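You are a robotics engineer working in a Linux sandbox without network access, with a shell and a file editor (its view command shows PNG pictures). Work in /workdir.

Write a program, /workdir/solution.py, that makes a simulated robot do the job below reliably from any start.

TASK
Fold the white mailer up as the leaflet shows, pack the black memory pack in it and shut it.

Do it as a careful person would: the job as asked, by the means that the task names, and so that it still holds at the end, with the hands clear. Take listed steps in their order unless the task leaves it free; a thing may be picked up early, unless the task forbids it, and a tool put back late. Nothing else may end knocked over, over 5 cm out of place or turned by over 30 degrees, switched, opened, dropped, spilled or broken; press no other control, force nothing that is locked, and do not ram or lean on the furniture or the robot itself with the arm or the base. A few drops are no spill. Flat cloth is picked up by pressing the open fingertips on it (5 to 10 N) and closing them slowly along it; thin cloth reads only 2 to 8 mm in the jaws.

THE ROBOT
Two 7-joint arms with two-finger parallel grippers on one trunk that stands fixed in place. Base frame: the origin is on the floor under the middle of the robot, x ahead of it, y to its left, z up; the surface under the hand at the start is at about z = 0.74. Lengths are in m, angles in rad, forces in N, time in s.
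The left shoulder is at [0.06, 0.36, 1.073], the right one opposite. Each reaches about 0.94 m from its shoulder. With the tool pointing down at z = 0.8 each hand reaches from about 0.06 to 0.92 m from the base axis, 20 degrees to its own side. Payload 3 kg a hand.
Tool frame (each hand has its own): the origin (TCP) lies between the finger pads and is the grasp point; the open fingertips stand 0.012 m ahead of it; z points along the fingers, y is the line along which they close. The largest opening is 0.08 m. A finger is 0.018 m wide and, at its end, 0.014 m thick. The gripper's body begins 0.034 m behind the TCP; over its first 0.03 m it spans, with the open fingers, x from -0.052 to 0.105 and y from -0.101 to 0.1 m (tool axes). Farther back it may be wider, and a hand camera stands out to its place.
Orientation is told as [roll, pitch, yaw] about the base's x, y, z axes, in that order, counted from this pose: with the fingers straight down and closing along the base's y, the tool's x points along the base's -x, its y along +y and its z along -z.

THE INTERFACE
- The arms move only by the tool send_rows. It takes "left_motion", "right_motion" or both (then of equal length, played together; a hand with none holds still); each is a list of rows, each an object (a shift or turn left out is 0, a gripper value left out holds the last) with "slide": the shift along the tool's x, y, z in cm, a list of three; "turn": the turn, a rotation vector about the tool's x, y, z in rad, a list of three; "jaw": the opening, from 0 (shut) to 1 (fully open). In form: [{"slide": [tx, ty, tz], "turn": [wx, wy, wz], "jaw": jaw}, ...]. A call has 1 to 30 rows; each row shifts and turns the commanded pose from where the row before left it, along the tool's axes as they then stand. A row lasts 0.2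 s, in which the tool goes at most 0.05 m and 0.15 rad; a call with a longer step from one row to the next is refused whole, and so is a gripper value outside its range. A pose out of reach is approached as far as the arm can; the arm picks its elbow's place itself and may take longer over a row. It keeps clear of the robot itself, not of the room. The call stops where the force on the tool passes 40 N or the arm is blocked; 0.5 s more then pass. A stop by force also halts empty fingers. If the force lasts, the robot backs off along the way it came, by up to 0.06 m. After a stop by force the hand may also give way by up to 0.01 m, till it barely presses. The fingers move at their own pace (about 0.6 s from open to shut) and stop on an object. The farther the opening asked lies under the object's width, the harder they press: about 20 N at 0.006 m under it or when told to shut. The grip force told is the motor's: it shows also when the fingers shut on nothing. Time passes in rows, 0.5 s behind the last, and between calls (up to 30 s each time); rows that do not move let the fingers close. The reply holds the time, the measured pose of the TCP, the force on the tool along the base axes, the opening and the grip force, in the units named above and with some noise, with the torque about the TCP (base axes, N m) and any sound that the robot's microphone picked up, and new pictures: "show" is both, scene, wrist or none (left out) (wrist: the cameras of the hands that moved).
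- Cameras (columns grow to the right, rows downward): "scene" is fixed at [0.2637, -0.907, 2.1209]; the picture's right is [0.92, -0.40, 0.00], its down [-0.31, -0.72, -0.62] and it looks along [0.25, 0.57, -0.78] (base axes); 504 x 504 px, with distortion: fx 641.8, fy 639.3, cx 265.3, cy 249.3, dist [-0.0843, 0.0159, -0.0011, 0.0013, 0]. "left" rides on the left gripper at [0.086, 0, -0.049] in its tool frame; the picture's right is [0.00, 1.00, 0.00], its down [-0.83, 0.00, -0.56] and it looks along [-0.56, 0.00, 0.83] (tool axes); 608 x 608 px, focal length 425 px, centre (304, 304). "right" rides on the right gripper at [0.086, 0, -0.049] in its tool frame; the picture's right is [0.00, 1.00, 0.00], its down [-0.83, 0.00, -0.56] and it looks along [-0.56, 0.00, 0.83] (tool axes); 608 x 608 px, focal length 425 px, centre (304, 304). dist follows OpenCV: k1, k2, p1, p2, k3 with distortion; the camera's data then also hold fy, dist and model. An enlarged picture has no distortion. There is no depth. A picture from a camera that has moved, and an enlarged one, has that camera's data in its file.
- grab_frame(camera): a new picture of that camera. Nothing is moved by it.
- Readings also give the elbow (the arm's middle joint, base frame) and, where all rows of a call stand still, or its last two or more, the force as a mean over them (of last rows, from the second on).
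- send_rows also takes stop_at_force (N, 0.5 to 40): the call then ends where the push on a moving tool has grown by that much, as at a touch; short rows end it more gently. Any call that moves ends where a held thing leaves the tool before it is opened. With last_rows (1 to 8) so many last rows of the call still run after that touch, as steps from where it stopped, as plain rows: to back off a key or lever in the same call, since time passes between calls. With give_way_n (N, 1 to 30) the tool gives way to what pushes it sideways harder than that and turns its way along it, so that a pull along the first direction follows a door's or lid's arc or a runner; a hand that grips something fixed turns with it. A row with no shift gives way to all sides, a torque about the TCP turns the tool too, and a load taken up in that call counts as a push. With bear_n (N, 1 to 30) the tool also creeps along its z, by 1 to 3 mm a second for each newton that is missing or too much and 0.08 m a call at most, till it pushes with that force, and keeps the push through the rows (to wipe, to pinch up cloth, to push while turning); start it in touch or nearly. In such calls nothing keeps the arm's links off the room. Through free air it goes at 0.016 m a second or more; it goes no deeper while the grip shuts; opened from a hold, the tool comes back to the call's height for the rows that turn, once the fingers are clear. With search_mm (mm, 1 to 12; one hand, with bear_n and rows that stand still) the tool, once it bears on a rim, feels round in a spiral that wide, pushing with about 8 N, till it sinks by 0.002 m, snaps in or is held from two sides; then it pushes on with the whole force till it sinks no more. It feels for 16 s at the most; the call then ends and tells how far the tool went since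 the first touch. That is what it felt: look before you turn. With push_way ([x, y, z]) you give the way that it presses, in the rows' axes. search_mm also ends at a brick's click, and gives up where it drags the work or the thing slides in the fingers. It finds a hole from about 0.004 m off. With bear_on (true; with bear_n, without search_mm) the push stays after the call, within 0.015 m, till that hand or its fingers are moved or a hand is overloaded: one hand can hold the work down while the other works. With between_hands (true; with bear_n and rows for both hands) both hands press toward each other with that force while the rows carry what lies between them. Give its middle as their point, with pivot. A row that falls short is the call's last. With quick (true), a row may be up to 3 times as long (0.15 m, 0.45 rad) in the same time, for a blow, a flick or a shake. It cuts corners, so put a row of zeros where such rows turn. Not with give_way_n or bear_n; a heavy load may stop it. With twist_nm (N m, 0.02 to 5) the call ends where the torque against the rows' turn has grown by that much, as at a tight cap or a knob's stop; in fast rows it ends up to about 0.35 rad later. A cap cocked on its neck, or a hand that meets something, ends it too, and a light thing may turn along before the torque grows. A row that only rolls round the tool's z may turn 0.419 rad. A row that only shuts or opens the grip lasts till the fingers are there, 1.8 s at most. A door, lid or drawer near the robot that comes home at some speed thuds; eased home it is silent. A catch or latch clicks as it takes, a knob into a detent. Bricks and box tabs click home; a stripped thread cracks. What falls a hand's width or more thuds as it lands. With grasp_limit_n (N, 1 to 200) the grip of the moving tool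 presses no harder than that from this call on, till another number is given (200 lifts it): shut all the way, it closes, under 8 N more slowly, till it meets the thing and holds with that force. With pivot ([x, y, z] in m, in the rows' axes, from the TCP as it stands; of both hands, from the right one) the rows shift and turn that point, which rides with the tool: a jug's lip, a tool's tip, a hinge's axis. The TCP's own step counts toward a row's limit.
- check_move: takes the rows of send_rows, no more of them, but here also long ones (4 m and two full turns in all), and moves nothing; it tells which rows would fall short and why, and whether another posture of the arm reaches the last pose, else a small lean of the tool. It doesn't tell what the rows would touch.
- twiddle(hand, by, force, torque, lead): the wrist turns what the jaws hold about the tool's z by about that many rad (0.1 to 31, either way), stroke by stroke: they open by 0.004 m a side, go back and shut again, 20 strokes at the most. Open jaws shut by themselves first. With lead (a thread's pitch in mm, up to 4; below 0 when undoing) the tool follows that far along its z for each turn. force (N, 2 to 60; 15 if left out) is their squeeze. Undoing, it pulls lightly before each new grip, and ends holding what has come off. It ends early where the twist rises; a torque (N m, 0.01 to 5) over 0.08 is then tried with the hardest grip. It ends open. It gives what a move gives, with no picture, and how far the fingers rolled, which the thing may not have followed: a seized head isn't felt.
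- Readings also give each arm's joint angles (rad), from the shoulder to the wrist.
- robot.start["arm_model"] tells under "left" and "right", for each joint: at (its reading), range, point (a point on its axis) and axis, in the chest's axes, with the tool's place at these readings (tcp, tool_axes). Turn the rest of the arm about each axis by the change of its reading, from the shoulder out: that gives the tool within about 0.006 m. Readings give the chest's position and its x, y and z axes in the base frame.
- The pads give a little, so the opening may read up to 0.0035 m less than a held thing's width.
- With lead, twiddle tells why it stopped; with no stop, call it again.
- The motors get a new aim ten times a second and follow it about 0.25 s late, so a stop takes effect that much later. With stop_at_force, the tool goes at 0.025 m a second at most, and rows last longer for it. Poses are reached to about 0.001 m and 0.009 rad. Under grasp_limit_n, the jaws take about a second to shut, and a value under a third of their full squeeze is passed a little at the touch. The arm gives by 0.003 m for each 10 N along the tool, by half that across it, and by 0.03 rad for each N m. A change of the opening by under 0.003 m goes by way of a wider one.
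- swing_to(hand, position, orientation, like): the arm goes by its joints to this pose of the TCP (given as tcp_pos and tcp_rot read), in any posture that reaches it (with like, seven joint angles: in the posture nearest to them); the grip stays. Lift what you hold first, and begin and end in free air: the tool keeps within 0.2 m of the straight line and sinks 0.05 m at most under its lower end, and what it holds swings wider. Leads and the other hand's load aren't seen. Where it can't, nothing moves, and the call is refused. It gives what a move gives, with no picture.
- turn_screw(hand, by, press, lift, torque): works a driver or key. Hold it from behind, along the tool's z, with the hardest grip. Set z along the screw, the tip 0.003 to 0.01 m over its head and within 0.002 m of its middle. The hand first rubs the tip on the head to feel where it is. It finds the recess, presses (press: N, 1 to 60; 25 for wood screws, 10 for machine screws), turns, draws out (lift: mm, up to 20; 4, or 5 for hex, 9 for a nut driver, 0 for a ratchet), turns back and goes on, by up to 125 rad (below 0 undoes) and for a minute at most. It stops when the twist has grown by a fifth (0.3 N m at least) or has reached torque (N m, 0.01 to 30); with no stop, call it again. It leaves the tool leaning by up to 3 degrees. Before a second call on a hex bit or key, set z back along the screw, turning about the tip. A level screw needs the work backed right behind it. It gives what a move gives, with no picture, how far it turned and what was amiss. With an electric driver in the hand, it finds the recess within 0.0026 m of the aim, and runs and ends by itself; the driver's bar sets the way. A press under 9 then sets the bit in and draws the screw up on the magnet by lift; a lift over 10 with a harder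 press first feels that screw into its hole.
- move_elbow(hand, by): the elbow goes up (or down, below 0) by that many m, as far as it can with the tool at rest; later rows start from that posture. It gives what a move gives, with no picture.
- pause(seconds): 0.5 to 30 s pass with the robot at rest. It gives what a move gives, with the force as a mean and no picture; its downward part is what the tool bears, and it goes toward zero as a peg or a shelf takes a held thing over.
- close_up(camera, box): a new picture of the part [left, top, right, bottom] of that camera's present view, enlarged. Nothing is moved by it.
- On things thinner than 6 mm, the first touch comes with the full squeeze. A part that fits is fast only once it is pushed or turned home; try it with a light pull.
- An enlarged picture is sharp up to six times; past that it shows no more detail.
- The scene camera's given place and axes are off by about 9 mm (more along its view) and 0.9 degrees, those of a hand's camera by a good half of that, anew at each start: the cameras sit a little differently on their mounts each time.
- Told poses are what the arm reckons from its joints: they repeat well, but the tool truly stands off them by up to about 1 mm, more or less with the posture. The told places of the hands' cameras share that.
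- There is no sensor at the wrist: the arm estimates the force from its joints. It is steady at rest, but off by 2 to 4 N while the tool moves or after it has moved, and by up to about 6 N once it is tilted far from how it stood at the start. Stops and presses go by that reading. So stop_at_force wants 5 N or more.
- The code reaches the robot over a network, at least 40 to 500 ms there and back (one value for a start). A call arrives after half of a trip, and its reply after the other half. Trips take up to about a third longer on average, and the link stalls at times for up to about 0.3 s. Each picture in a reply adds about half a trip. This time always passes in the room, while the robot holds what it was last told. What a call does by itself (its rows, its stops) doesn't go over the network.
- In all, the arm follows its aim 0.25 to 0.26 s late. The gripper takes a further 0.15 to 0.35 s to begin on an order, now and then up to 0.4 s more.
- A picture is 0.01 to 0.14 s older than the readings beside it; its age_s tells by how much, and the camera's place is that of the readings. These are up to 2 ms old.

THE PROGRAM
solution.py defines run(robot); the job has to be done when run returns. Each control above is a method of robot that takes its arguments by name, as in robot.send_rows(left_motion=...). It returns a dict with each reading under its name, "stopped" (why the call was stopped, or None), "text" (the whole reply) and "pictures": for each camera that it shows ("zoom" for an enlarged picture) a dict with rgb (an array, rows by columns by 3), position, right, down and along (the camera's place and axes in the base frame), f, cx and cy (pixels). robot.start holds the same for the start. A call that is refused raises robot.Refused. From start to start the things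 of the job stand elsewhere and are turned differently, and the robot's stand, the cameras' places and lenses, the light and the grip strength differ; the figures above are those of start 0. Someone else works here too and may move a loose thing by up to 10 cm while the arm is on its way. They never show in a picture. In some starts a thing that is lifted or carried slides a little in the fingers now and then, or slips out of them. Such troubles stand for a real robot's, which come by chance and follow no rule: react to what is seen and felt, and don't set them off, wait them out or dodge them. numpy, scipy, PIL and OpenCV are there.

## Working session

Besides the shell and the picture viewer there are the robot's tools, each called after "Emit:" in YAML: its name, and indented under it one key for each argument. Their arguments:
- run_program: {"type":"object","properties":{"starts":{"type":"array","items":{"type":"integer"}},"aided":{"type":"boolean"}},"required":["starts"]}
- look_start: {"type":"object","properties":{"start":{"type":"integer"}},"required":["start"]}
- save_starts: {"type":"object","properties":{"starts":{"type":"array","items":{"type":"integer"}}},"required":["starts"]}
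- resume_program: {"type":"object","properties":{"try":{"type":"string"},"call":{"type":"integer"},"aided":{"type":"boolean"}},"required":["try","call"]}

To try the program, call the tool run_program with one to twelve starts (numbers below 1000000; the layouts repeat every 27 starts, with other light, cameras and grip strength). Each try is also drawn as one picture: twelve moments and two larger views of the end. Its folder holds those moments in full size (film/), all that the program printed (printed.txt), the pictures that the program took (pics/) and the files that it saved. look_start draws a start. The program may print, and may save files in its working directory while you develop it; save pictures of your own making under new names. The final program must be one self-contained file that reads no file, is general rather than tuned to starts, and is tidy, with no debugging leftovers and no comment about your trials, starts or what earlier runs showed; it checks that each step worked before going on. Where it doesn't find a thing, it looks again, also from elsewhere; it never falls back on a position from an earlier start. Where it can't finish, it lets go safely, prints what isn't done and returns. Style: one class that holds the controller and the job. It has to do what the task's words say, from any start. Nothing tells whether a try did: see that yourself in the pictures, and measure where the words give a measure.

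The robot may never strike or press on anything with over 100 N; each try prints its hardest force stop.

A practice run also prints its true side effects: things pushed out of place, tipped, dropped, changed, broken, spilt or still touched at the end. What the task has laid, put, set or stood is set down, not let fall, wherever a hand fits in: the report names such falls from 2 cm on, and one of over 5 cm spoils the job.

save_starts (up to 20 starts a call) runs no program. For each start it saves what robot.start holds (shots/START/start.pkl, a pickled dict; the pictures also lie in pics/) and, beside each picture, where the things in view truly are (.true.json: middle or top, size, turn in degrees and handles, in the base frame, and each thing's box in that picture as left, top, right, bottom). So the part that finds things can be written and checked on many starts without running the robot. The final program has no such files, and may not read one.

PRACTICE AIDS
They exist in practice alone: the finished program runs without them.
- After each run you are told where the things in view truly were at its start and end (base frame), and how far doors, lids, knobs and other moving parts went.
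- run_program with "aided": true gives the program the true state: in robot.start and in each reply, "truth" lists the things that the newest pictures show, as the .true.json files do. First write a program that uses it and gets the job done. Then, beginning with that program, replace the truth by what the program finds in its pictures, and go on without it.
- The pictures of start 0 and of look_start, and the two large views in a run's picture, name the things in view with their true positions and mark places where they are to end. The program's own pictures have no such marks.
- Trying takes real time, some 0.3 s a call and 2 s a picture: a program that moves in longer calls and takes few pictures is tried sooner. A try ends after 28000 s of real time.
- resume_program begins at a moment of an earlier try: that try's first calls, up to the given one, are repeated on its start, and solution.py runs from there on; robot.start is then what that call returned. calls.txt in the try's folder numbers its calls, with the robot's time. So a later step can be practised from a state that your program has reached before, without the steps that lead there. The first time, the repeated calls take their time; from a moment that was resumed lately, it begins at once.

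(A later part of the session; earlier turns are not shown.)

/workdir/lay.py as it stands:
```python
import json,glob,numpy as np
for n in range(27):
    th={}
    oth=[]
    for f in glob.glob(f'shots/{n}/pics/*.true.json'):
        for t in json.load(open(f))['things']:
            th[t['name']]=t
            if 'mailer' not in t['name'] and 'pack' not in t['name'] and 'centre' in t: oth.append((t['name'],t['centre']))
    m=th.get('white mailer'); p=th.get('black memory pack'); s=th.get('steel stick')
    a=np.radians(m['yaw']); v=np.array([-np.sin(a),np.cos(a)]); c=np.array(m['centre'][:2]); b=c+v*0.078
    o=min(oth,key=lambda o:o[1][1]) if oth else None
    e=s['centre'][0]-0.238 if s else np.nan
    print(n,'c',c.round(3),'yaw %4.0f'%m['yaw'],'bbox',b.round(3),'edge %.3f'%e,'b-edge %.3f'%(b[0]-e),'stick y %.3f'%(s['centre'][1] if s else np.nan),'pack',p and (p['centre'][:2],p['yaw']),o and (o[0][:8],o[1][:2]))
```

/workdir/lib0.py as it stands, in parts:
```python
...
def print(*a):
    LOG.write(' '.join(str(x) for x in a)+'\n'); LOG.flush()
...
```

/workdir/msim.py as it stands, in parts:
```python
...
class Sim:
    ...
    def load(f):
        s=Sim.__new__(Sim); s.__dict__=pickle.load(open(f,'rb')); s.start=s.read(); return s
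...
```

```bash
cd /workdir; cat steps.py
```

```text
def stepB(g):
    """front wall; A = left hand pushes"""
    g.side=-1; g.only=('front',); g.vw=dict(az=0,el=8,dist=0.4,at=(0,-0.03,0.1))
    H=hand([0,12,3],90,0,25,at=(8.7,0,12.1))
    W=lambda va,za,vb,zb,lean=0: tips([28,va,za],[-28,vb,zb],lean)
    g.travel(B=[tr(0,40,130)@H,up(H,40)],jb=80); g.travel(A=[tr(0,-30,130)@W(-120,0,-120,0),up(W(-120,0,-120,0),40)],ja=44)
    g.press('B',H,17); g.st('hold',False)
    g.go(A=[W(-116,8,-120,8),W(-114,1,-120,1.5)],step=10); g.go(A=W(-112,0.3,-120,1),step=1)
    g.go(A=W(-104.5,0,-111.5,1),step=1); g.st('touch',False)
    g.go(A=[W(-104.5+0.1*z,z,-112+0.1*z,1.2+z*0.1) for z in np.arange(1.5,9.1,1.5)],show=g.show); g.st('lift')
    g.go(A=[W(-103.5-k*0.2,9,-111+k*1.4,2.0) for k in range(1,7)],show=g.show); g.st('swap',False)
    def arc(t,l=20,inter=0,below=8):
        r=53-inter; v,z=-56.5-r*cos(t)+sin(t),1.5+r*sin(t)+cos(t); a=max(t,90-l)
        v+=below*cos(a); z-=below*sin(a)
        return W(v,z,v,z,l)
    g.go(A=[arc(t,l,i) for t,l,i in((12,0,4.5),(20,5,4),(30,12,3),(45,20,1))],step=3,turn=0.04,show=g.show); g.st('45')
    g.go(A=[arc(t) for t in list(range(52,101,8))+list(range(92,35,-12))],step=12,show=g.show); g.st('100',False)
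    H=hand([0,46,3],90,0,25,at=(8.7,0,12.1))
    g.go(B=[up(g.aim('B'),12),up(H,8)],step=20); g.press('B',H,15)
    g.go(A=[arc(t) for t in range(50,121,7)]+[arc(t,20-(t-120)/4) for t in np.linspace(124,g.topB,8)],step=8,show=g.show); g.st('150')
    g.wait(8)
    g.go(A=[arc(t,12,-2) for t in np.linspace(g.topB,85,8)]+[tr(0,-15,40)@arc(85,12)],step=15,show=g.show); g.st('free')
    g.go(B=up(g.aim('B'),60),step=20)
def pinch(g,u=-58,lean=22,z=26,push=0):
    """B takes the front wall"""
    H=lambda zz,du=0: hand([u+du,-58,zz],180,-lean,0)
    g.travel(B=[H(110,-25),H(70,-5)],jb=28); g.go(B=H(z),step=20); g.grip('B',0,5)
    if push: g.go(B=H(z-push/2.4),step=2)
def unpinch(g,to=None):
    g.grip('B',30,3); g.go(B=tr(-10,0,50)@g.aim('B'),step=25); g.cmd[g.h('B')]=g.pose(g.h('B')); g.travel(B=[tr(-30,-15,50)@g.aim('B')]+([to] if to is not None else []))
def shift(g,x,y,yaw):
    """B holds the front wall and slides the mailer to a new place"""
    y0=np.degrees(np.arctan2(g.box[1,0],g.box[0,0])); d=(yaw-y0+180)%360-180; M=g.cmd[g.h('B')]; p0=g.box[:3,3]
    g.go(B=[g.local(T(p0+(np.r_[x,y,740]-p0)*k,rot('z',y0+d*k))@np.linalg.inv(g.box)@M) for k in np.linspace(0,1,20)[1:]],step=20,turn=0.1,show=g.show); g.locate()
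def holdflap(g):
    H=hand([-170,0,3],180,-20,0,at=(8.7,0,12.1))
    g.travel(B=[up(H,110),up(H,40)],jb=80); g.press('B',H,17)
def stepA(g):
    """back wall; A = right hand pushes, B holds the left flap"""
    g.side=1; g.only=('back','lid','tuck','front wall','outer'); g.vw=dict(az=0,el=8,dist=0.62,at=(0,0.06,0.15))
    W=lambda va,za,vb,zb,lean=0: tips([-28,va,za],[28,vb,zb],lean)
    g.travel(A=[up(W(280,0,280,0),120),up(W(280,0,280,0),50)],ja=44); holdflap(g)
    g.go(A=[W(275,8,277,8),W(272,1,277,1.5)],step=20); g.go(A=W(269,0.3,276,1),step=1)
    g.go(A=W(263,0,270,1),step=1); g.st('touch',False)
    g.go(A=[W(263-0.16*z,z,270-0.16*z,1.2+z*0.22) for z in np.arange(2.5,28,2.5)],show=g.show); g.st('lift',False)
    g.go(A=[W(258.5+k*0.3,27.5,265.5-k*1.5,7) for k in range(1,6)],show=g.show); g.st('swap')
    def arc(t,l,inter,below,r):
        v,z=56.5+r*cos(t)+1.5*sin(t),1.5+r*sin(t)-1.5*cos(t)
        return W(v,z,v,z,l)
    g.go(A=[W(258,8,258,8,0),W(254,10,254,10,14),W(250,14,250,14,27)],step=4,turn=0.07,show=g.show); g.st('lean')
    g.go(A=[arc(t,27,0,0,194+t/10) for t in(7,12,18,25,33,42,51,60)],step=20,show=g.show); g.st('60',False)
    g.go(A=[arc(t,28,0,0,198) for t in range(68,101,8)],step=32,show=g.show); g.st('100')
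    g.go(A=[arc(t,l,0,0,r) for t,r,l in((105,175,28),(109,140,27),(113,90,24),(118,42,21))],step=12,show=g.show); g.st('slid')
    g.go(A=[arc(t,20-(t-124)/4,0,0,42) for t in np.linspace(122,g.topA,10)],step=4,show=g.show); g.st('150')
    g.wait(8); g.look('A'); g.st('held',False)
    g.go(A=[arc(t,l,0,0,42) for t,l in((140,15),(120,25),(100,28),(85,28))]+[tr(0,45,0)@arc(85,28,0,0,42)],step=12,show=g.show); g.st('free')
    g.travel(A=[tr(60,20,50)@g.aim('A'),hand([260,100,130],20,10,0)]); g.st('off')
def stepC(g):
    """both ears on the worker's side, with the inner finger of the open hand"""
    g.only=('ear','front wall','back wall'); g.vw=dict(az=-25 if g.side>0 else -155,el=35,dist=0.5,at=(0.04*g.side,0,0.08))
    def E(sv,e,cam=-90,lean=0,r=38,z=22):
        off=1.5+9*abs(cos(e))+10*abs(sin(e))
        return hand([90+r*cos(e)+off*sin(e),sv*(56.5-r*sin(e)+off*cos(e))+2*(sv>0),z],cam,lean*cos(cam),lean*sin(cam),at=(0,50,12.1))
    g.travel(A=[up(E(-1,-40),90),E(-1,-40)],ja=80)
    g.go(A=[E(-1,e) for e in np.linspace(-25,g.topC,12)],step=15,show=g.show); g.st('front'); g.wait(6)
    K=lambda u,v,cam,lean=32,z=24: hand([u,v,z],cam,lean*cos(cam),lean*sin(cam),at=(0,50,12.1))
    g.go(A=[E(-1,e) for e in(120,100,80,60)],step=25); g.travel(A=[K(170,10,-45,20),K(172,88,0),K(129,88,0)],show=g.show); g.st('behind')
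    g.go(A=[K(*p) for p in((130,70,0),(132,56,0),(131,46,-10),(128,39,-35),(122,32,-60,30,26),(113,25,-80,28,28),(101,20,-90,26,28))],step=12,show=g.show); g.st('80')
    g.go(A=[E(1,e,-90,24,38,28) for e in np.linspace(100,g.topC,5)],step=10,show=g.show); g.st('back'); g.wait(6)
    g.go(A=[E(1,e,-90,24,38,28) for e in(120,100,80)]+[hand([190,0,35],-90,0,-15),hand([215,-10,60],-90)],step=25,show=g.show); g.st('free')
def stepD1(g):
    """raise the side flap with the outer finger's pad"""
    g.only=('right','back wall') if g.side>0 else ('left','back wall'); g.vw=dict(az=-90,el=12,dist=0.36,at=(0.07*g.side,0,0.08))
    W=lambda ua,za,ub,zb,l=0,v=0: tips([ua,v,za],[ub,v-30,zb],l)
    g.travel(A=[W(235,70,240,70),W(218,12,224,12)],ja=18)
    g.go(A=[W(211,1.5,218,2)],step=20); g.go(A=[W(208,0.5,215,1.2),W(200.5,0.2,208.5,1.2)],step=1.5,show=g.show); g.st('touch',False)
    g.go(A=[W(200.5-0.25*z,z,208.5-0.25*z,1.2+0.12*z) for z in range(2,15,2)],show=g.show); g.st('lift')
    g.go(A=[W(197+0.4*k,14,205-1.4*k,3) for k in range(1,6)],show=g.show); g.st('swap',False)
    def arc(t,r,l,v=0): u,z=93.2+r*cos(t),r*sin(t); return W(u,z,u,z,l,v)
    g.go(A=[arc(3,105,0),arc(6,103,10),arc(10,102,20),arc(18,100,25)],step=4,turn=0.07,show=g.show); g.st('18')
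    g.go(A=[arc(30,99,27,-2),arc(45,98,27,-9),arc(60,97,27,-20)],step=10,show=g.show); g.st('60')
    g.go(A=[arc(72,96,30,-28),arc(82,95,33,-32)],step=10,show=g.show); g.st('85'); g.wait(3)
    g.go(A=[arc(60,97,27,-28),arc(40,99,27,-24),arc(30,135,20,-16)],step=25,show=g.show); g.st('off')
def stepD2(g):
    """roll the inner wall over with the inner finger"""
    Q=lambda u,z,lu,gap=44,v=-4: hand([u,v,z],-90,lu,0,at=(0,gap/2,12.1))
    g.travel(A=[Q(225,85,10),Q(190,62,15)],ja=44)
    g.go(A=[Q(*p) for p in((170,66,17),(150,76,20),(125,86,20),(108,90,20))],step=8,show=g.show); g.st('90')
    g.go(A=[Q(*p) for p in((92,89,20),(78,84,20),(66,76,20))],step=5,show=g.show); g.st('140')
    g.go(A=[Q(*p) for p in((58,66,20),(54,56,20))],step=4,show=g.show); g.st('180')
    g.go(A=[Q(*p) for p in((53,44,15),(52,32,8))],step=4,show=g.show); g.st('210')
    g.go(A=[Q(*p) for p in((52,24,3),(52,17,0))],step=4,show=g.show); g.st('230')
    for gap in(34,24,16,11): g.go(A=[Q(95.2-gap,17,0,gap)]*2,ja=gap,step=3)
    g.look('A'); g.st('gap'); print('opening',g.last[g.h('A')+'_opening'])
    for z in(12,8,4): g.go(A=[Q(84.2,z,0,11)]*2,step=3,show=g.show); g.st('down')
    g.go(A=[Q(84.2,6,0,11)]*4,ja=0,step=3,show=g.show); g.st('shut'); print('opening',g.last[g.h('A')+'_opening'])
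    g.go(A=[Q(84.2,14,0,11)]*3,ja=40,show=g.show); g.st('open')
    g.go(A=Q(84.8,66,0,10),step=20); g.st('free')
def stepD3(g):
    P=lambda z,v=-4: hand([89.5,v,z],-90,0,0)
    g.go(A=[P(66)]*3,ja=0); g.go(A=[P(58),P(44)],step=2.5,show=g.show); g.st('pressed')
    g.go(A=[P(60),P(90),hand([130,-30,110],-90,10)],step=30,show=g.show); g.st('free')
def stepF(g):
    """the left hand sets the pack in"""
    g.side=-1; g.look('scene'); g.locate(); p=g.th['black memory pack']; c=g.local(T(np.array(p['centre'])*1000,np.eye(3)))[:3,3]
    y0=np.degrees(np.arctan2(g.box[1,0],g.box[0,0])); w=(p['yaw']-180+60)%180-60+180; cam=180-(w-y0)
    P=lambda z: hand([c[0]+14*cos(cam),c[1]+14*sin(cam),z],cam)
    g.travel(A=[P(150),P(60)],ja=80); g.go(A=P(12),step=20); g.grip('A',40,5); print('opening',g.last['left_opening'],g.last['left_finger_force'])
    Q=lambda z,v=-10: hand([0,v,z],-90)
    g.travel(A=[P(60),P(130),tr(200,-30,0)@Q(130),Q(110,-25),Q(80)]); g.go(A=Q(22),step=20); g.go(A=Q(10),step=2,stop_at_force=5,show=g.show); g.st('set')
    g.grip('A',70,3); g.go(A=Q(110,-20),step=25,show=g.show); print(g.th['black memory pack'])
def stepE(g):
    """fold the lid's wing on the worker's side"""
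    g.only=('wing','lid','back wall'); g.vw=dict(az=-90,el=70,dist=0.4,at=(0.06*g.side,0.03,0.12))
    W=lambda u,v,gap=42,lean=68,z=120: hand([u,v,z],0,lean,0,at=(-8.7,gap/2,12.1))
    g.travel(A=[W(190,20,lean=40,z=130),W(160,86),W(113,86)],ja=42); g.st('behind')
    g.go(A=[W(113,58),W(110,44),W(102,34)],step=8,show=g.show); g.st('60')
    g.go(A=[W(92,29),W(83,27),W(70,26)],step=6,show=g.show); g.st('110')
    g.go(A=[W(62,26,36)]*2,ja=36,step=5); g.go(A=[W(52,30,30)]*2,ja=30,step=6,show=g.show); g.st('135')
    g.go(A=[W(52,60-g.wingGap,g.wingGap)]*3,ja=g.wingGap,step=5,show=g.show); g.st('155'); g.wait(7); print('opening',g.last[g.h('A')+'_opening'])
    g.go(A=[W(56,12,56)]*4,ja=56,step=8); g.go(A=[W(58,-2,78)]*3,ja=78,step=8); g.go(A=[W(100,-2,78),W(150,-2,78)],step=20,show=g.show); g.st('free')
    g.travel(A=hand([220,-30,140],-45,20))
def stop(g):
    S=lambda v,z,lean=66: hand([0,v,z],-90,0,lean,at=(8.7,0,12.1))
    g.travel(B=[S(190,130,30),S(150,80),S(85,48)],jb=80); g.go(B=S(58,48),step=8)
def lidpt(phi,th,r,off=1.5):
    """point on the tuck flap's outer face"""
    a=phi+th; return np.array([0,56.5-109.6*sin(phi)-r*sin(a)+off*cos(a),54.6+109.6*cos(phi)+r*cos(a)+off*sin(a)])
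def stepT(g):
    """crease the tuck flap"""
    g.only=('wing','lid','back wall','tuck'); g.vw=dict(az=180 if g.side>0 else 0,el=5,dist=0.5,at=(0,0.0,0.13))
    K=lambda th,r=20,phi=0: hand(lidpt(phi,th,r,0),g.camG,0,-th-phi)
    M=hand([0,44,184],g.camG,0,-36); Z=M[:3,2]
    stop(g); g.travel(A=[tr(*(-Z*70))@M],ja=80); g.go(A=M,step=20); g.grip('A',0,5); g.st('pinch')
    g.go(A=[K(t,20,-t/15) for t in np.linspace(40,g.topT,12)],show=g.show); g.st('folded'); g.wait(6)
    g.grip('A',80,4); g.go(A=tr(0,-45,15)@g.aim('A'),step=25,show=g.show); g.st('free')
def stepG(g):
    """shut the lid"""
    g.only=('wing','lid','back wall','tuck'); g.vw=dict(az=180 if g.side>0 else 0,el=5,dist=0.4,at=(0,0.0,0.11))
    sg=1 if g.camG==0 else -1
    N=lambda phi,th,lean,gap,r,give=g.give: hand(lidpt(phi,th,r,1.5-give+11.5*max(0,cos(phi+th-lean))),g.camG,0,-lean,at=(0,sg*gap/2,12.1))
    g.travel(A=[tr(0,-30,45)@N(0,52,34,64,31),up(N(0,52,34,64,31),16)],ja=64)
    g.go(A=[N(*p) for p in((0,52,34,64,31,0),(6,68,33,64,31,1),(13,82,30,64,33,2),(22,94,26,64,35,3),(34,104,20,64,36),(42,108,20,64,36))],step=8,show=g.show); g.st('tucked')
    for gap in(54,46,41): g.go(A=[N(43,110,20,gap,36)]*2,ja=gap,step=4)
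    g.st('jaws')
    for p,gap in((47,36),(51,32),(55,28)): g.go(A=[N(p,113,p-26,gap,gap-4)]*2,ja=gap,step=4)
    g.st('55'); g.go(A=[N(p,113,p-26,28,24) for p in(59,63)],step=4,show=g.show); g.st('63')
    g.go(A=[N(67,113,41,28,24),N(73,111,45,28,24)],step=3,show=g.show); g.st('73')
    L=lambda phi,lean,gap,s=87: hand([0,56.5-s*sin(phi)+1.5*cos(phi),54.6+s*cos(phi)+1.5*sin(phi)],g.camG,0,-lean,at=(0,-sg*gap/2,12.1))
    g.go(A=[L(75,25,28),L(76,10,28)],step=4); g.go(A=[L(77,10,60)]*3,ja=60,show=g.show); g.st('75')
    g.go(A=[L(p,10,60) for p in(80,85,90,93)],step=3,show=g.show); g.st('shut'); g.wait(8)
    g.go(A=up(g.aim('A'),60),B=tr(0,50,50)@g.aim('B'),step=15,show=g.show); g.st('free'); g.wait(3); g.st('end')
def down(g,h): g.go(B=up(g.aim('B'),-h),step=2)
def swap(g,*a):
    """the worker takes the front wall over"""
    unpinch(g,hand([-220,-60,130],-135,-10,0)); g.side=-g.side; g.look('scene'); g.locate(); pinch(g,*a)
Rig.show=None; Rig.topB=148; Rig.topA=162; Rig.topC=152; Rig.wingGap=15; Rig.camG=180; Rig.topT=95; Rig.give=4
```

```bash
cd /workdir; python3 lay.py; ls runs | tail -40
```

```text
0 c [0.645 0.003] yaw   93 bbox [ 0.567 -0.001] edge 0.475 b-edge 0.092 stick y 0.436 pack ([0.607, 0.264], 13.0) ('white du', [0.713, 0.362])
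1 c [ 0.515 -0.163] yaw -112 bbox [ 0.587 -0.192] edge nan b-edge nan stick y nan pack ([0.671, 0.127], -149.0) ('yellow p', [0.641, -0.546])
2 c [ 0.535 -0.092] yaw  -70 bbox [ 0.608 -0.065] edge 0.375 b-edge 0.233 stick y 0.436 pack ([0.568, 0.196], 103.0) ('white du', [0.613, 0.362])
3 c [ 0.609 -0.179] yaw  151 bbox [ 0.571 -0.247] edge 0.375 b-edge 0.196 stick y 0.286 pack ([0.567, 0.094], 168.0) ('white du', [0.613, 0.212])
4 c [ 0.509 -0.034] yaw  -86 bbox [ 0.587 -0.029] edge 0.325 b-edge 0.262 stick y 0.436 pack ([0.559, 0.238], 174.0) ('white du', [0.563, 0.362])
5 c [ 0.472 -0.108] yaw -170 bbox [ 0.486 -0.185] edge 0.325 b-edge 0.161 stick y 0.286 pack ([0.465, 0.084], -112.0) ('white du', [0.563, 0.212])
6 c [ 0.616 -0.159] yaw -119 bbox [ 0.684 -0.197] edge nan b-edge nan stick y nan pack ([0.519, 0.146], 119.0) ('white du', [0.663, 0.362])
7 c [ 0.499 -0.076] yaw -103 bbox [ 0.575 -0.094] edge 0.325 b-edge 0.250 stick y 0.436 pack ([0.61, 0.164], 77.0) ('white du', [0.563, 0.362])
8 c [ 0.532 -0.033] yaw -176 bbox [ 0.537 -0.111] edge 0.325 b-edge 0.212 stick y 0.486 pack ([0.534, 0.125], -132.0) ('white du', [0.563, 0.412])
9 c [ 0.583 -0.166] yaw  -47 bbox [ 0.64  -0.113] edge nan b-edge nan stick y nan pack ([0.581, 0.131], -34.0) ('yellow p', [0.692, -0.496])
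10 c [0.576 0.022] yaw  162 bbox [ 0.552 -0.052] edge 0.325 b-edge 0.227 stick y 0.486 pack ([0.431, 0.258], 32.0) ('white du', [0.563, 0.412])
11 c [ 0.524 -0.167] yaw  160 bbox [ 0.497 -0.24 ] edge 0.375 b-edge 0.122 stick y 0.286 pack ([0.647, 0.034], -32.0) ('white du', [0.613, 0.212])
12 c [ 0.472 -0.123] yaw -100 bbox [ 0.549 -0.137] edge 0.325 b-edge 0.224 stick y 0.436 pack ([0.448, 0.191], -105.0) ('white du', [0.563, 0.362])
13 c [ 0.637 -0.237] yaw -163 bbox [ 0.66  -0.312] edge nan b-edge nan stick y nan pack ([0.579, 0.109], -19.0) ('grey clo', [0.54, -0.642])
14 c [ 0.628 -0.258] yaw   46 bbox [ 0.572 -0.204] edge nan b-edge nan stick y nan pack ([0.788, 0.005], 179.0) ('microswi', [0.595, 0.228])
15 c [ 0.614 -0.21 ] yaw -123 bbox [ 0.679 -0.252] edge 0.475 b-edge 0.204 stick y 0.286 pack ([0.605, 0.102], -60.0) ('white du', [0.713, 0.212])
16 c [ 0.535 -0.226] yaw  -69 bbox [ 0.608 -0.198] edge 0.375 b-edge 0.233 stick y 0.336 pack ([0.569, 0.096], 52.0) ('white du', [0.613, 0.262])
17 c [ 0.591 -0.177] yaw  175 bbox [ 0.584 -0.255] edge 0.375 b-edge 0.209 stick y 0.336 pack ([0.53, 0.088], -44.0) ('white du', [0.613, 0.262])
18 c [ 0.57  -0.038] yaw -143 bbox [ 0.617 -0.1  ] edge nan b-edge nan stick y nan pack ([0.637, 0.205], 93.0) ('microswi', [0.495, 0.377])
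19 c [ 0.523 -0.202] yaw  162 bbox [ 0.499 -0.276] edge 0.375 b-edge 0.124 stick y 0.286 pack ([0.618, 0.053], -127.0) ('white du', [0.613, 0.212])
20 c [ 0.588 -0.134] yaw  -28 bbox [ 0.625 -0.065] edge 0.325 b-edge 0.300 stick y 0.336 pack ([0.444, 0.168], -55.0) ('white du', [0.563, 0.262])
21 c [ 0.507 -0.101] yaw  -91 bbox [ 0.585 -0.102] edge nan b-edge nan stick y nan pack ([0.454, 0.156], 110.0) None
22 c [ 0.597 -0.253] yaw -150 bbox [ 0.636 -0.321] edge nan b-edge nan stick y nan pack ([0.535, 0.048], -29.0) ('grey clo', [0.44, -0.592])
23 c [ 0.487 -0.066] yaw -118 bbox [ 0.556 -0.103] edge 0.325 b-edge 0.231 stick y 0.436 pack ([0.462, 0.175], 152.0) ('white du', [0.563, 0.362])
24 c [ 0.499 -0.156] yaw -122 bbox [ 0.565 -0.197] edge nan b-edge nan stick y nan pack ([0.703, 0.018], 76.0) ('white du', [0.613, 0.212])
25 c [ 0.5  -0.09] yaw -111 bbox [ 0.573 -0.118] edge 0.375 b-edge 0.198 stick y 0.336 pack ([0.673, 0.083], 50.0) ('white du', [0.613, 0.262])
26 c [ 0.594 -0.12 ] yaw -178 bbox [ 0.597 -0.198] edge 0.425 b-edge 0.172 stick y 0.286 pack ([0.563, 0.139], 50.0) ('white du', [0.663, 0.212])
003_start25
004_start4
005_start4
006_start26
007_start26
008_start26
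009_start4
010_start4
011_start26
012_start4
013_start26
014_start26
015_start4
016_start26
017_start26
018_start26
019_start26
020_start26
021_start4
022_start4
023_start26
024_start26
025_start26
026_start26
027_start26
028_start26
029_start26
030_start26
031_start26
032_start26
033_start26
034_start26
035_start26
036_start26
```

```bash
cd /workdir; cat topv.py mont.py; python3 - <<'E'
import json,glob,pickle
for i in range(27):
    d={}
    for f in glob.glob(f'shots/{i}/pics/*.true.json'):
        t=json.load(open(f)); t=t['things'] if isinstance(t,dict) else t
        for x in t: d[x['name']]=x
    if i in(0,1):
        for k,x in d.items():
            if 'mailer ' not in k: print(k,{a:b for a,b in x.items() if a not in('name','box')})
    s=pickle.load(open(f'shots/{i}/start.pkl','rb'))
    print(i,d['white mailer']['centre'][2],d['black memory pack']['centre'][2],s['left_tcp_pos'],s['right_tcp_pos'],s['chest position'],[k for k in d if 'leaf' in k], s['pictures']['right']['f'],s['pictures']['left']['f'])
E
```

```text
import numpy as np, cv2, json, sys
def cam(f):
    d=json.load(open(f.replace('.png','.json'))); return d
def proj(d,P):
    Q=(P-np.array(d['position']))@np.array([d['right'],d['down'],d['along']]).T
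    x,y=Q[...,0]/Q[...,2],Q[...,1]/Q[...,2]
    k=d.get('dist') or [0]*5
    r2=x*x+y*y; s=1+k[0]*r2+k[1]*r2*r2+k[4]*r2**3
    xd=x*s+2*k[2]*x*y+k[3]*(r2+2*x*x); yd=y*s+k[2]*(r2+2*y*y)+2*k[3]*x*y
    bad=(Q[...,2]<0.01)|(r2>1.5)
    return np.where(bad,-1,d['f']*xd+d['cx']).astype('f4'),np.where(bad,-1,d.get('fy',d['f'])*yd+d['cy']).astype('f4')
def top(f,res=0.003):
    X,Y=np.meshgrid(np.arange(1.15,0.2,-res),np.arange(0.55,-0.65,-res),indexing='ij')
    u,v=proj(cam(f),np.dstack([X,Y,X*0+0.74]))
    im=cv2.remap(cv2.imread(f),u,v,cv2.INTER_LINEAR)
    for x in np.arange(0.3,1.11,0.1): cv2.line(im,(0,int((1.15-x)/res)),(8,int((1.15-x)/res)),(0,255,255)); cv2.putText(im,'%.1f'%x,(10,int((1.15-x)/res)+4),0,0.35,(0,255,255))
    for y in np.arange(-0.6,0.51,0.2): cv2.putText(im,'%.1f'%y,(int((0.55-y)/res)-10,im.shape[0]-3),0,0.35,(0,255,255))
    return im
if __name__=='__main__':
    ims=[]
    for s in map(int,sys.argv[1:]):
        im=top(f'shots/{s}/pics/000_scene.png'); cv2.putText(im,str(s),(180,20),0,0.7,(0,0,255),2); ims.append(im)
    while len(ims)%4: ims.append(ims[0]*0)
    cv2.imwrite('v/a.png',np.vstack([np.hstack(ims[i:i+4]) for i in range(0,len(ims),4)]))
import sys
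from PIL import Image, ImageDraw
def mont(files,out,cols=3,size=500):
    rows=(len(files)+cols-1)//cols
    im=Image.new('RGB',(cols*size,rows*size))
    for i,f in enumerate(files):
        a=Image.open(f).convert('RGB'); s=size/max(a.size); a=a.resize((int(a.size[0]*s),int(a.size[1]*s)),Image.LANCZOS)
        ImageDraw.Draw(a).text((4,4),f.split('/')[-1],fill=(255,255,0))
        im.paste(a,((i%cols)*size,(i//cols)*size))
    im.save(out)
if __name__=='__main__':
    mont(sys.argv[4:],sys.argv[1],int(sys.argv[2]),int(sys.argv[3]))
white mailer {'centre': [0.645, 0.003, 0.741], 'size': [0.186, 0.113, 0.003], 'yaw': 93.0, 'tilt': 0, 'foot_top_z': [0.74, 0.743]}
black memory pack {'centre': [0.607, 0.264, 0.753], 'size': [0.088, 0.052, 0.026], 'yaw': 13.0, 'tilt': 0, 'foot_top_z': [0.74, 0.766]}
microswitch {'centre': [0.646, 0.446, 0.745], 'size': [0.035, 0.019, 0.01], 'yaw': -81.0, 'tilt': 0, 'foot_top_z': [0.74, 0.75]}
steel stick {'centre': [0.713, 0.436, 0.784], 'size': [0.02, 0.02, 0.076], 'yaw': -90.0, 'tilt': 0, 'foot_top_z': [0.746, 0.822]}
white dust washer {'centre': [0.713, 0.362, 0.746], 'size': [0.038, 0.038, 0.012], 'yaw': 90.0, 'tilt': 0, 'foot_top_z': [0.74, 0.752]}
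0 0.741 0.753 [0.595, 0.3197, 1.0009] [0.5024, -0.1327, 0.9997] [-0.0001, 0.0, 1.0732] [] 425.0 425.0
white mailer {'centre': [0.515, -0.163, 0.741], 'size': [0.186, 0.113, 0.003], 'yaw': -112.0, 'tilt': 0, 'foot_top_z': [0.74, 0.743]}
black memory pack {'centre': [0.671, 0.127, 0.753], 'size': [0.088, 0.052, 0.026], 'yaw': -149.0, 'tilt': 0, 'foot_top_z': [0.74, 0.766]}
white dust washer {'centre': [0.563, 0.312, 0.746], 'size': [0.038, 0.038, 0.012], 'yaw': 90.0, 'tilt': 0, 'foot_top_z': [0.74, 0.752]}
yellow polishing cloth {'centre': [0.641, -0.546, 0.761], 'corners': [[0.549, -0.506, 0.747], [0.567, -0.577, 0.753], [0.718, -0.623, 0.752], [0.68, -0.462, 0.747]], 'top_z': 0.817, 'own_corners': [[0.549, -0.506, 0.747], [0.567, -0.577, 0.753], [0.706, -0.544, 0.741], [0.631, -0.435, 0.741]], 'lies_open': 0.23}
1 0.741 0.753 [0.6709, 0.1499, 1.0465] [0.5247, -0.3303, 1.029] [0.0001, -0.0, 1.0729] [] 425.0 425.0
2 0.741 0.753 [0.605, 0.285, 1.0257] [0.4694, -0.2118, 0.9812] [-0.0, -0.0, 1.0731] [] 425.0 425.0
3 0.741 0.753 [0.6364, 0.1995, 0.9909] [0.54, -0.3143, 1.0223] [-0.0, 0.0, 1.073] [] 425.0 425.0
4 0.741 0.753 [0.5938, 0.3353, 1.0021] [0.5207, -0.1303, 1.0155] [-0.0, 0.0001, 1.0731] [] 425.0 425.0
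5 0.741 0.753 [0.5317, 0.113, 1.0461] [0.5146, -0.324, 1.0297] [-0.0001, 0.0001, 1.0729] [] 425.0 425.0
6 0.741 0.753 [0.6719, 0.1263, 1.0202] [0.4618, -0.2267, 1.0392] [-0.0, 0.0001, 1.0729] [] 425.0 425.0
7 0.741 0.753 [0.6531, 0.2322, 1.0425] [0.5056, -0.2488, 1.0793] [0.0001, 0.0001, 1.0729] [] 425.0 425.0
8 0.741 0.753 [0.5702, 0.2682, 1.0391] [0.5123, -0.1804, 1.0606] [0.0001, 0.0, 1.0728] [] 425.0 425.0
9 0.741 0.753 [0.4061, 0.0604, 1.0755] [0.5072, -0.3219, 0.9743] [0.0001, 0.0, 1.073] [] 425.0 425.0
10 0.741 0.753 [0.5187, 0.3363, 1.0745] [0.6841, -0.1182, 1.0565] [-0.0, -0.0001, 1.0732] ['mailer leaflet'] 425.0 425.0
11 0.741 0.753 [0.6008, 0.1366, 0.9742] [0.4809, -0.3167, 0.974] [0.0001, -0.0, 1.073] [] 425.0 425.0
12 0.741 0.753 [0.6005, 0.2107, 0.9846] [0.4981, -0.2167, 1.0075] [0.0, -0.0, 1.0732] [] 425.0 425.0
13 0.741 0.753 [0.4063, 0.0565, 1.075] [0.5162, -0.4447, 1.0129] [-0.0, 0.0001, 1.073] [] 425.0 425.0
14 0.741 0.753 [0.5249, 0.1063, 1.0031] [0.5386, -0.3795, 1.0011] [0.0001, 0.0001, 1.073] [] 425.0 425.0
15 0.741 0.753 [0.6669, 0.1136, 1.0766] [0.4823, -0.3305, 1.0408] [-0.0001, -0.0001, 1.0731] [] 425.0 425.0
16 0.741 0.753 [0.5497, 0.13, 1.0034] [0.4403, -0.2773, 1.0266] [0.0001, 0.0001, 1.0729] [] 425.0 425.0
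17 0.741 0.753 [0.6561, 0.1498, 0.9806] [0.5658, -0.3249, 1.0587] [-0.0, -0.0, 1.0728] [] 425.0 425.0
18 0.741 0.753 [0.4661, 0.2307, 1.0811] [0.4989, -0.1954, 1.0208] [-0.0, -0.0, 1.073] [] 425.0 425.0
19 0.741 0.753 [0.6045, 0.129, 1.0554] [0.4483, -0.3456, 1.0686] [0.0, -0.0001, 1.073] [] 425.0 425.0
20 0.741 0.753 [0.5836, 0.1522, 1.0528] [0.5611, -0.3391, 1.0171] [0.0001, 0.0001, 1.0732] [] 425.0 425.0
21 0.741 0.753 [0.6013, 0.1804, 1.0634] [0.5187, -0.2064, 1.0083] [0.0001, 0.0, 1.0731] [] 425.0 425.0
22 0.742 0.753 [0.5287, 0.044, 0.9848] [0.3938, -0.397, 1.0061] [0.0, -0.0001, 1.073] [] 425.0 425.0
23 0.741 0.753 [0.6272, 0.2706, 0.9887] [0.6135, -0.2897, 1.0583] [-0.0001, 0.0001, 1.0731] [] 425.0 425.0
24 0.741 0.753 [0.4829, 0.0506, 0.978] [0.536, -0.4035, 0.9983] [0.0, 0.0001, 1.0732] [] 425.0 425.0
25 0.741 0.753 [0.6014, 0.2436, 1.0064] [0.5982, -0.261, 1.0187] [-0.0002, -0.0001, 1.0731] [] 425.0 425.0
26 0.741 0.753 [0.5107, 0.1794, 1.0147] [0.5174, -0.2222, 1.025] [0.0001, 0.0, 1.073] [] 425.0 425.0
```

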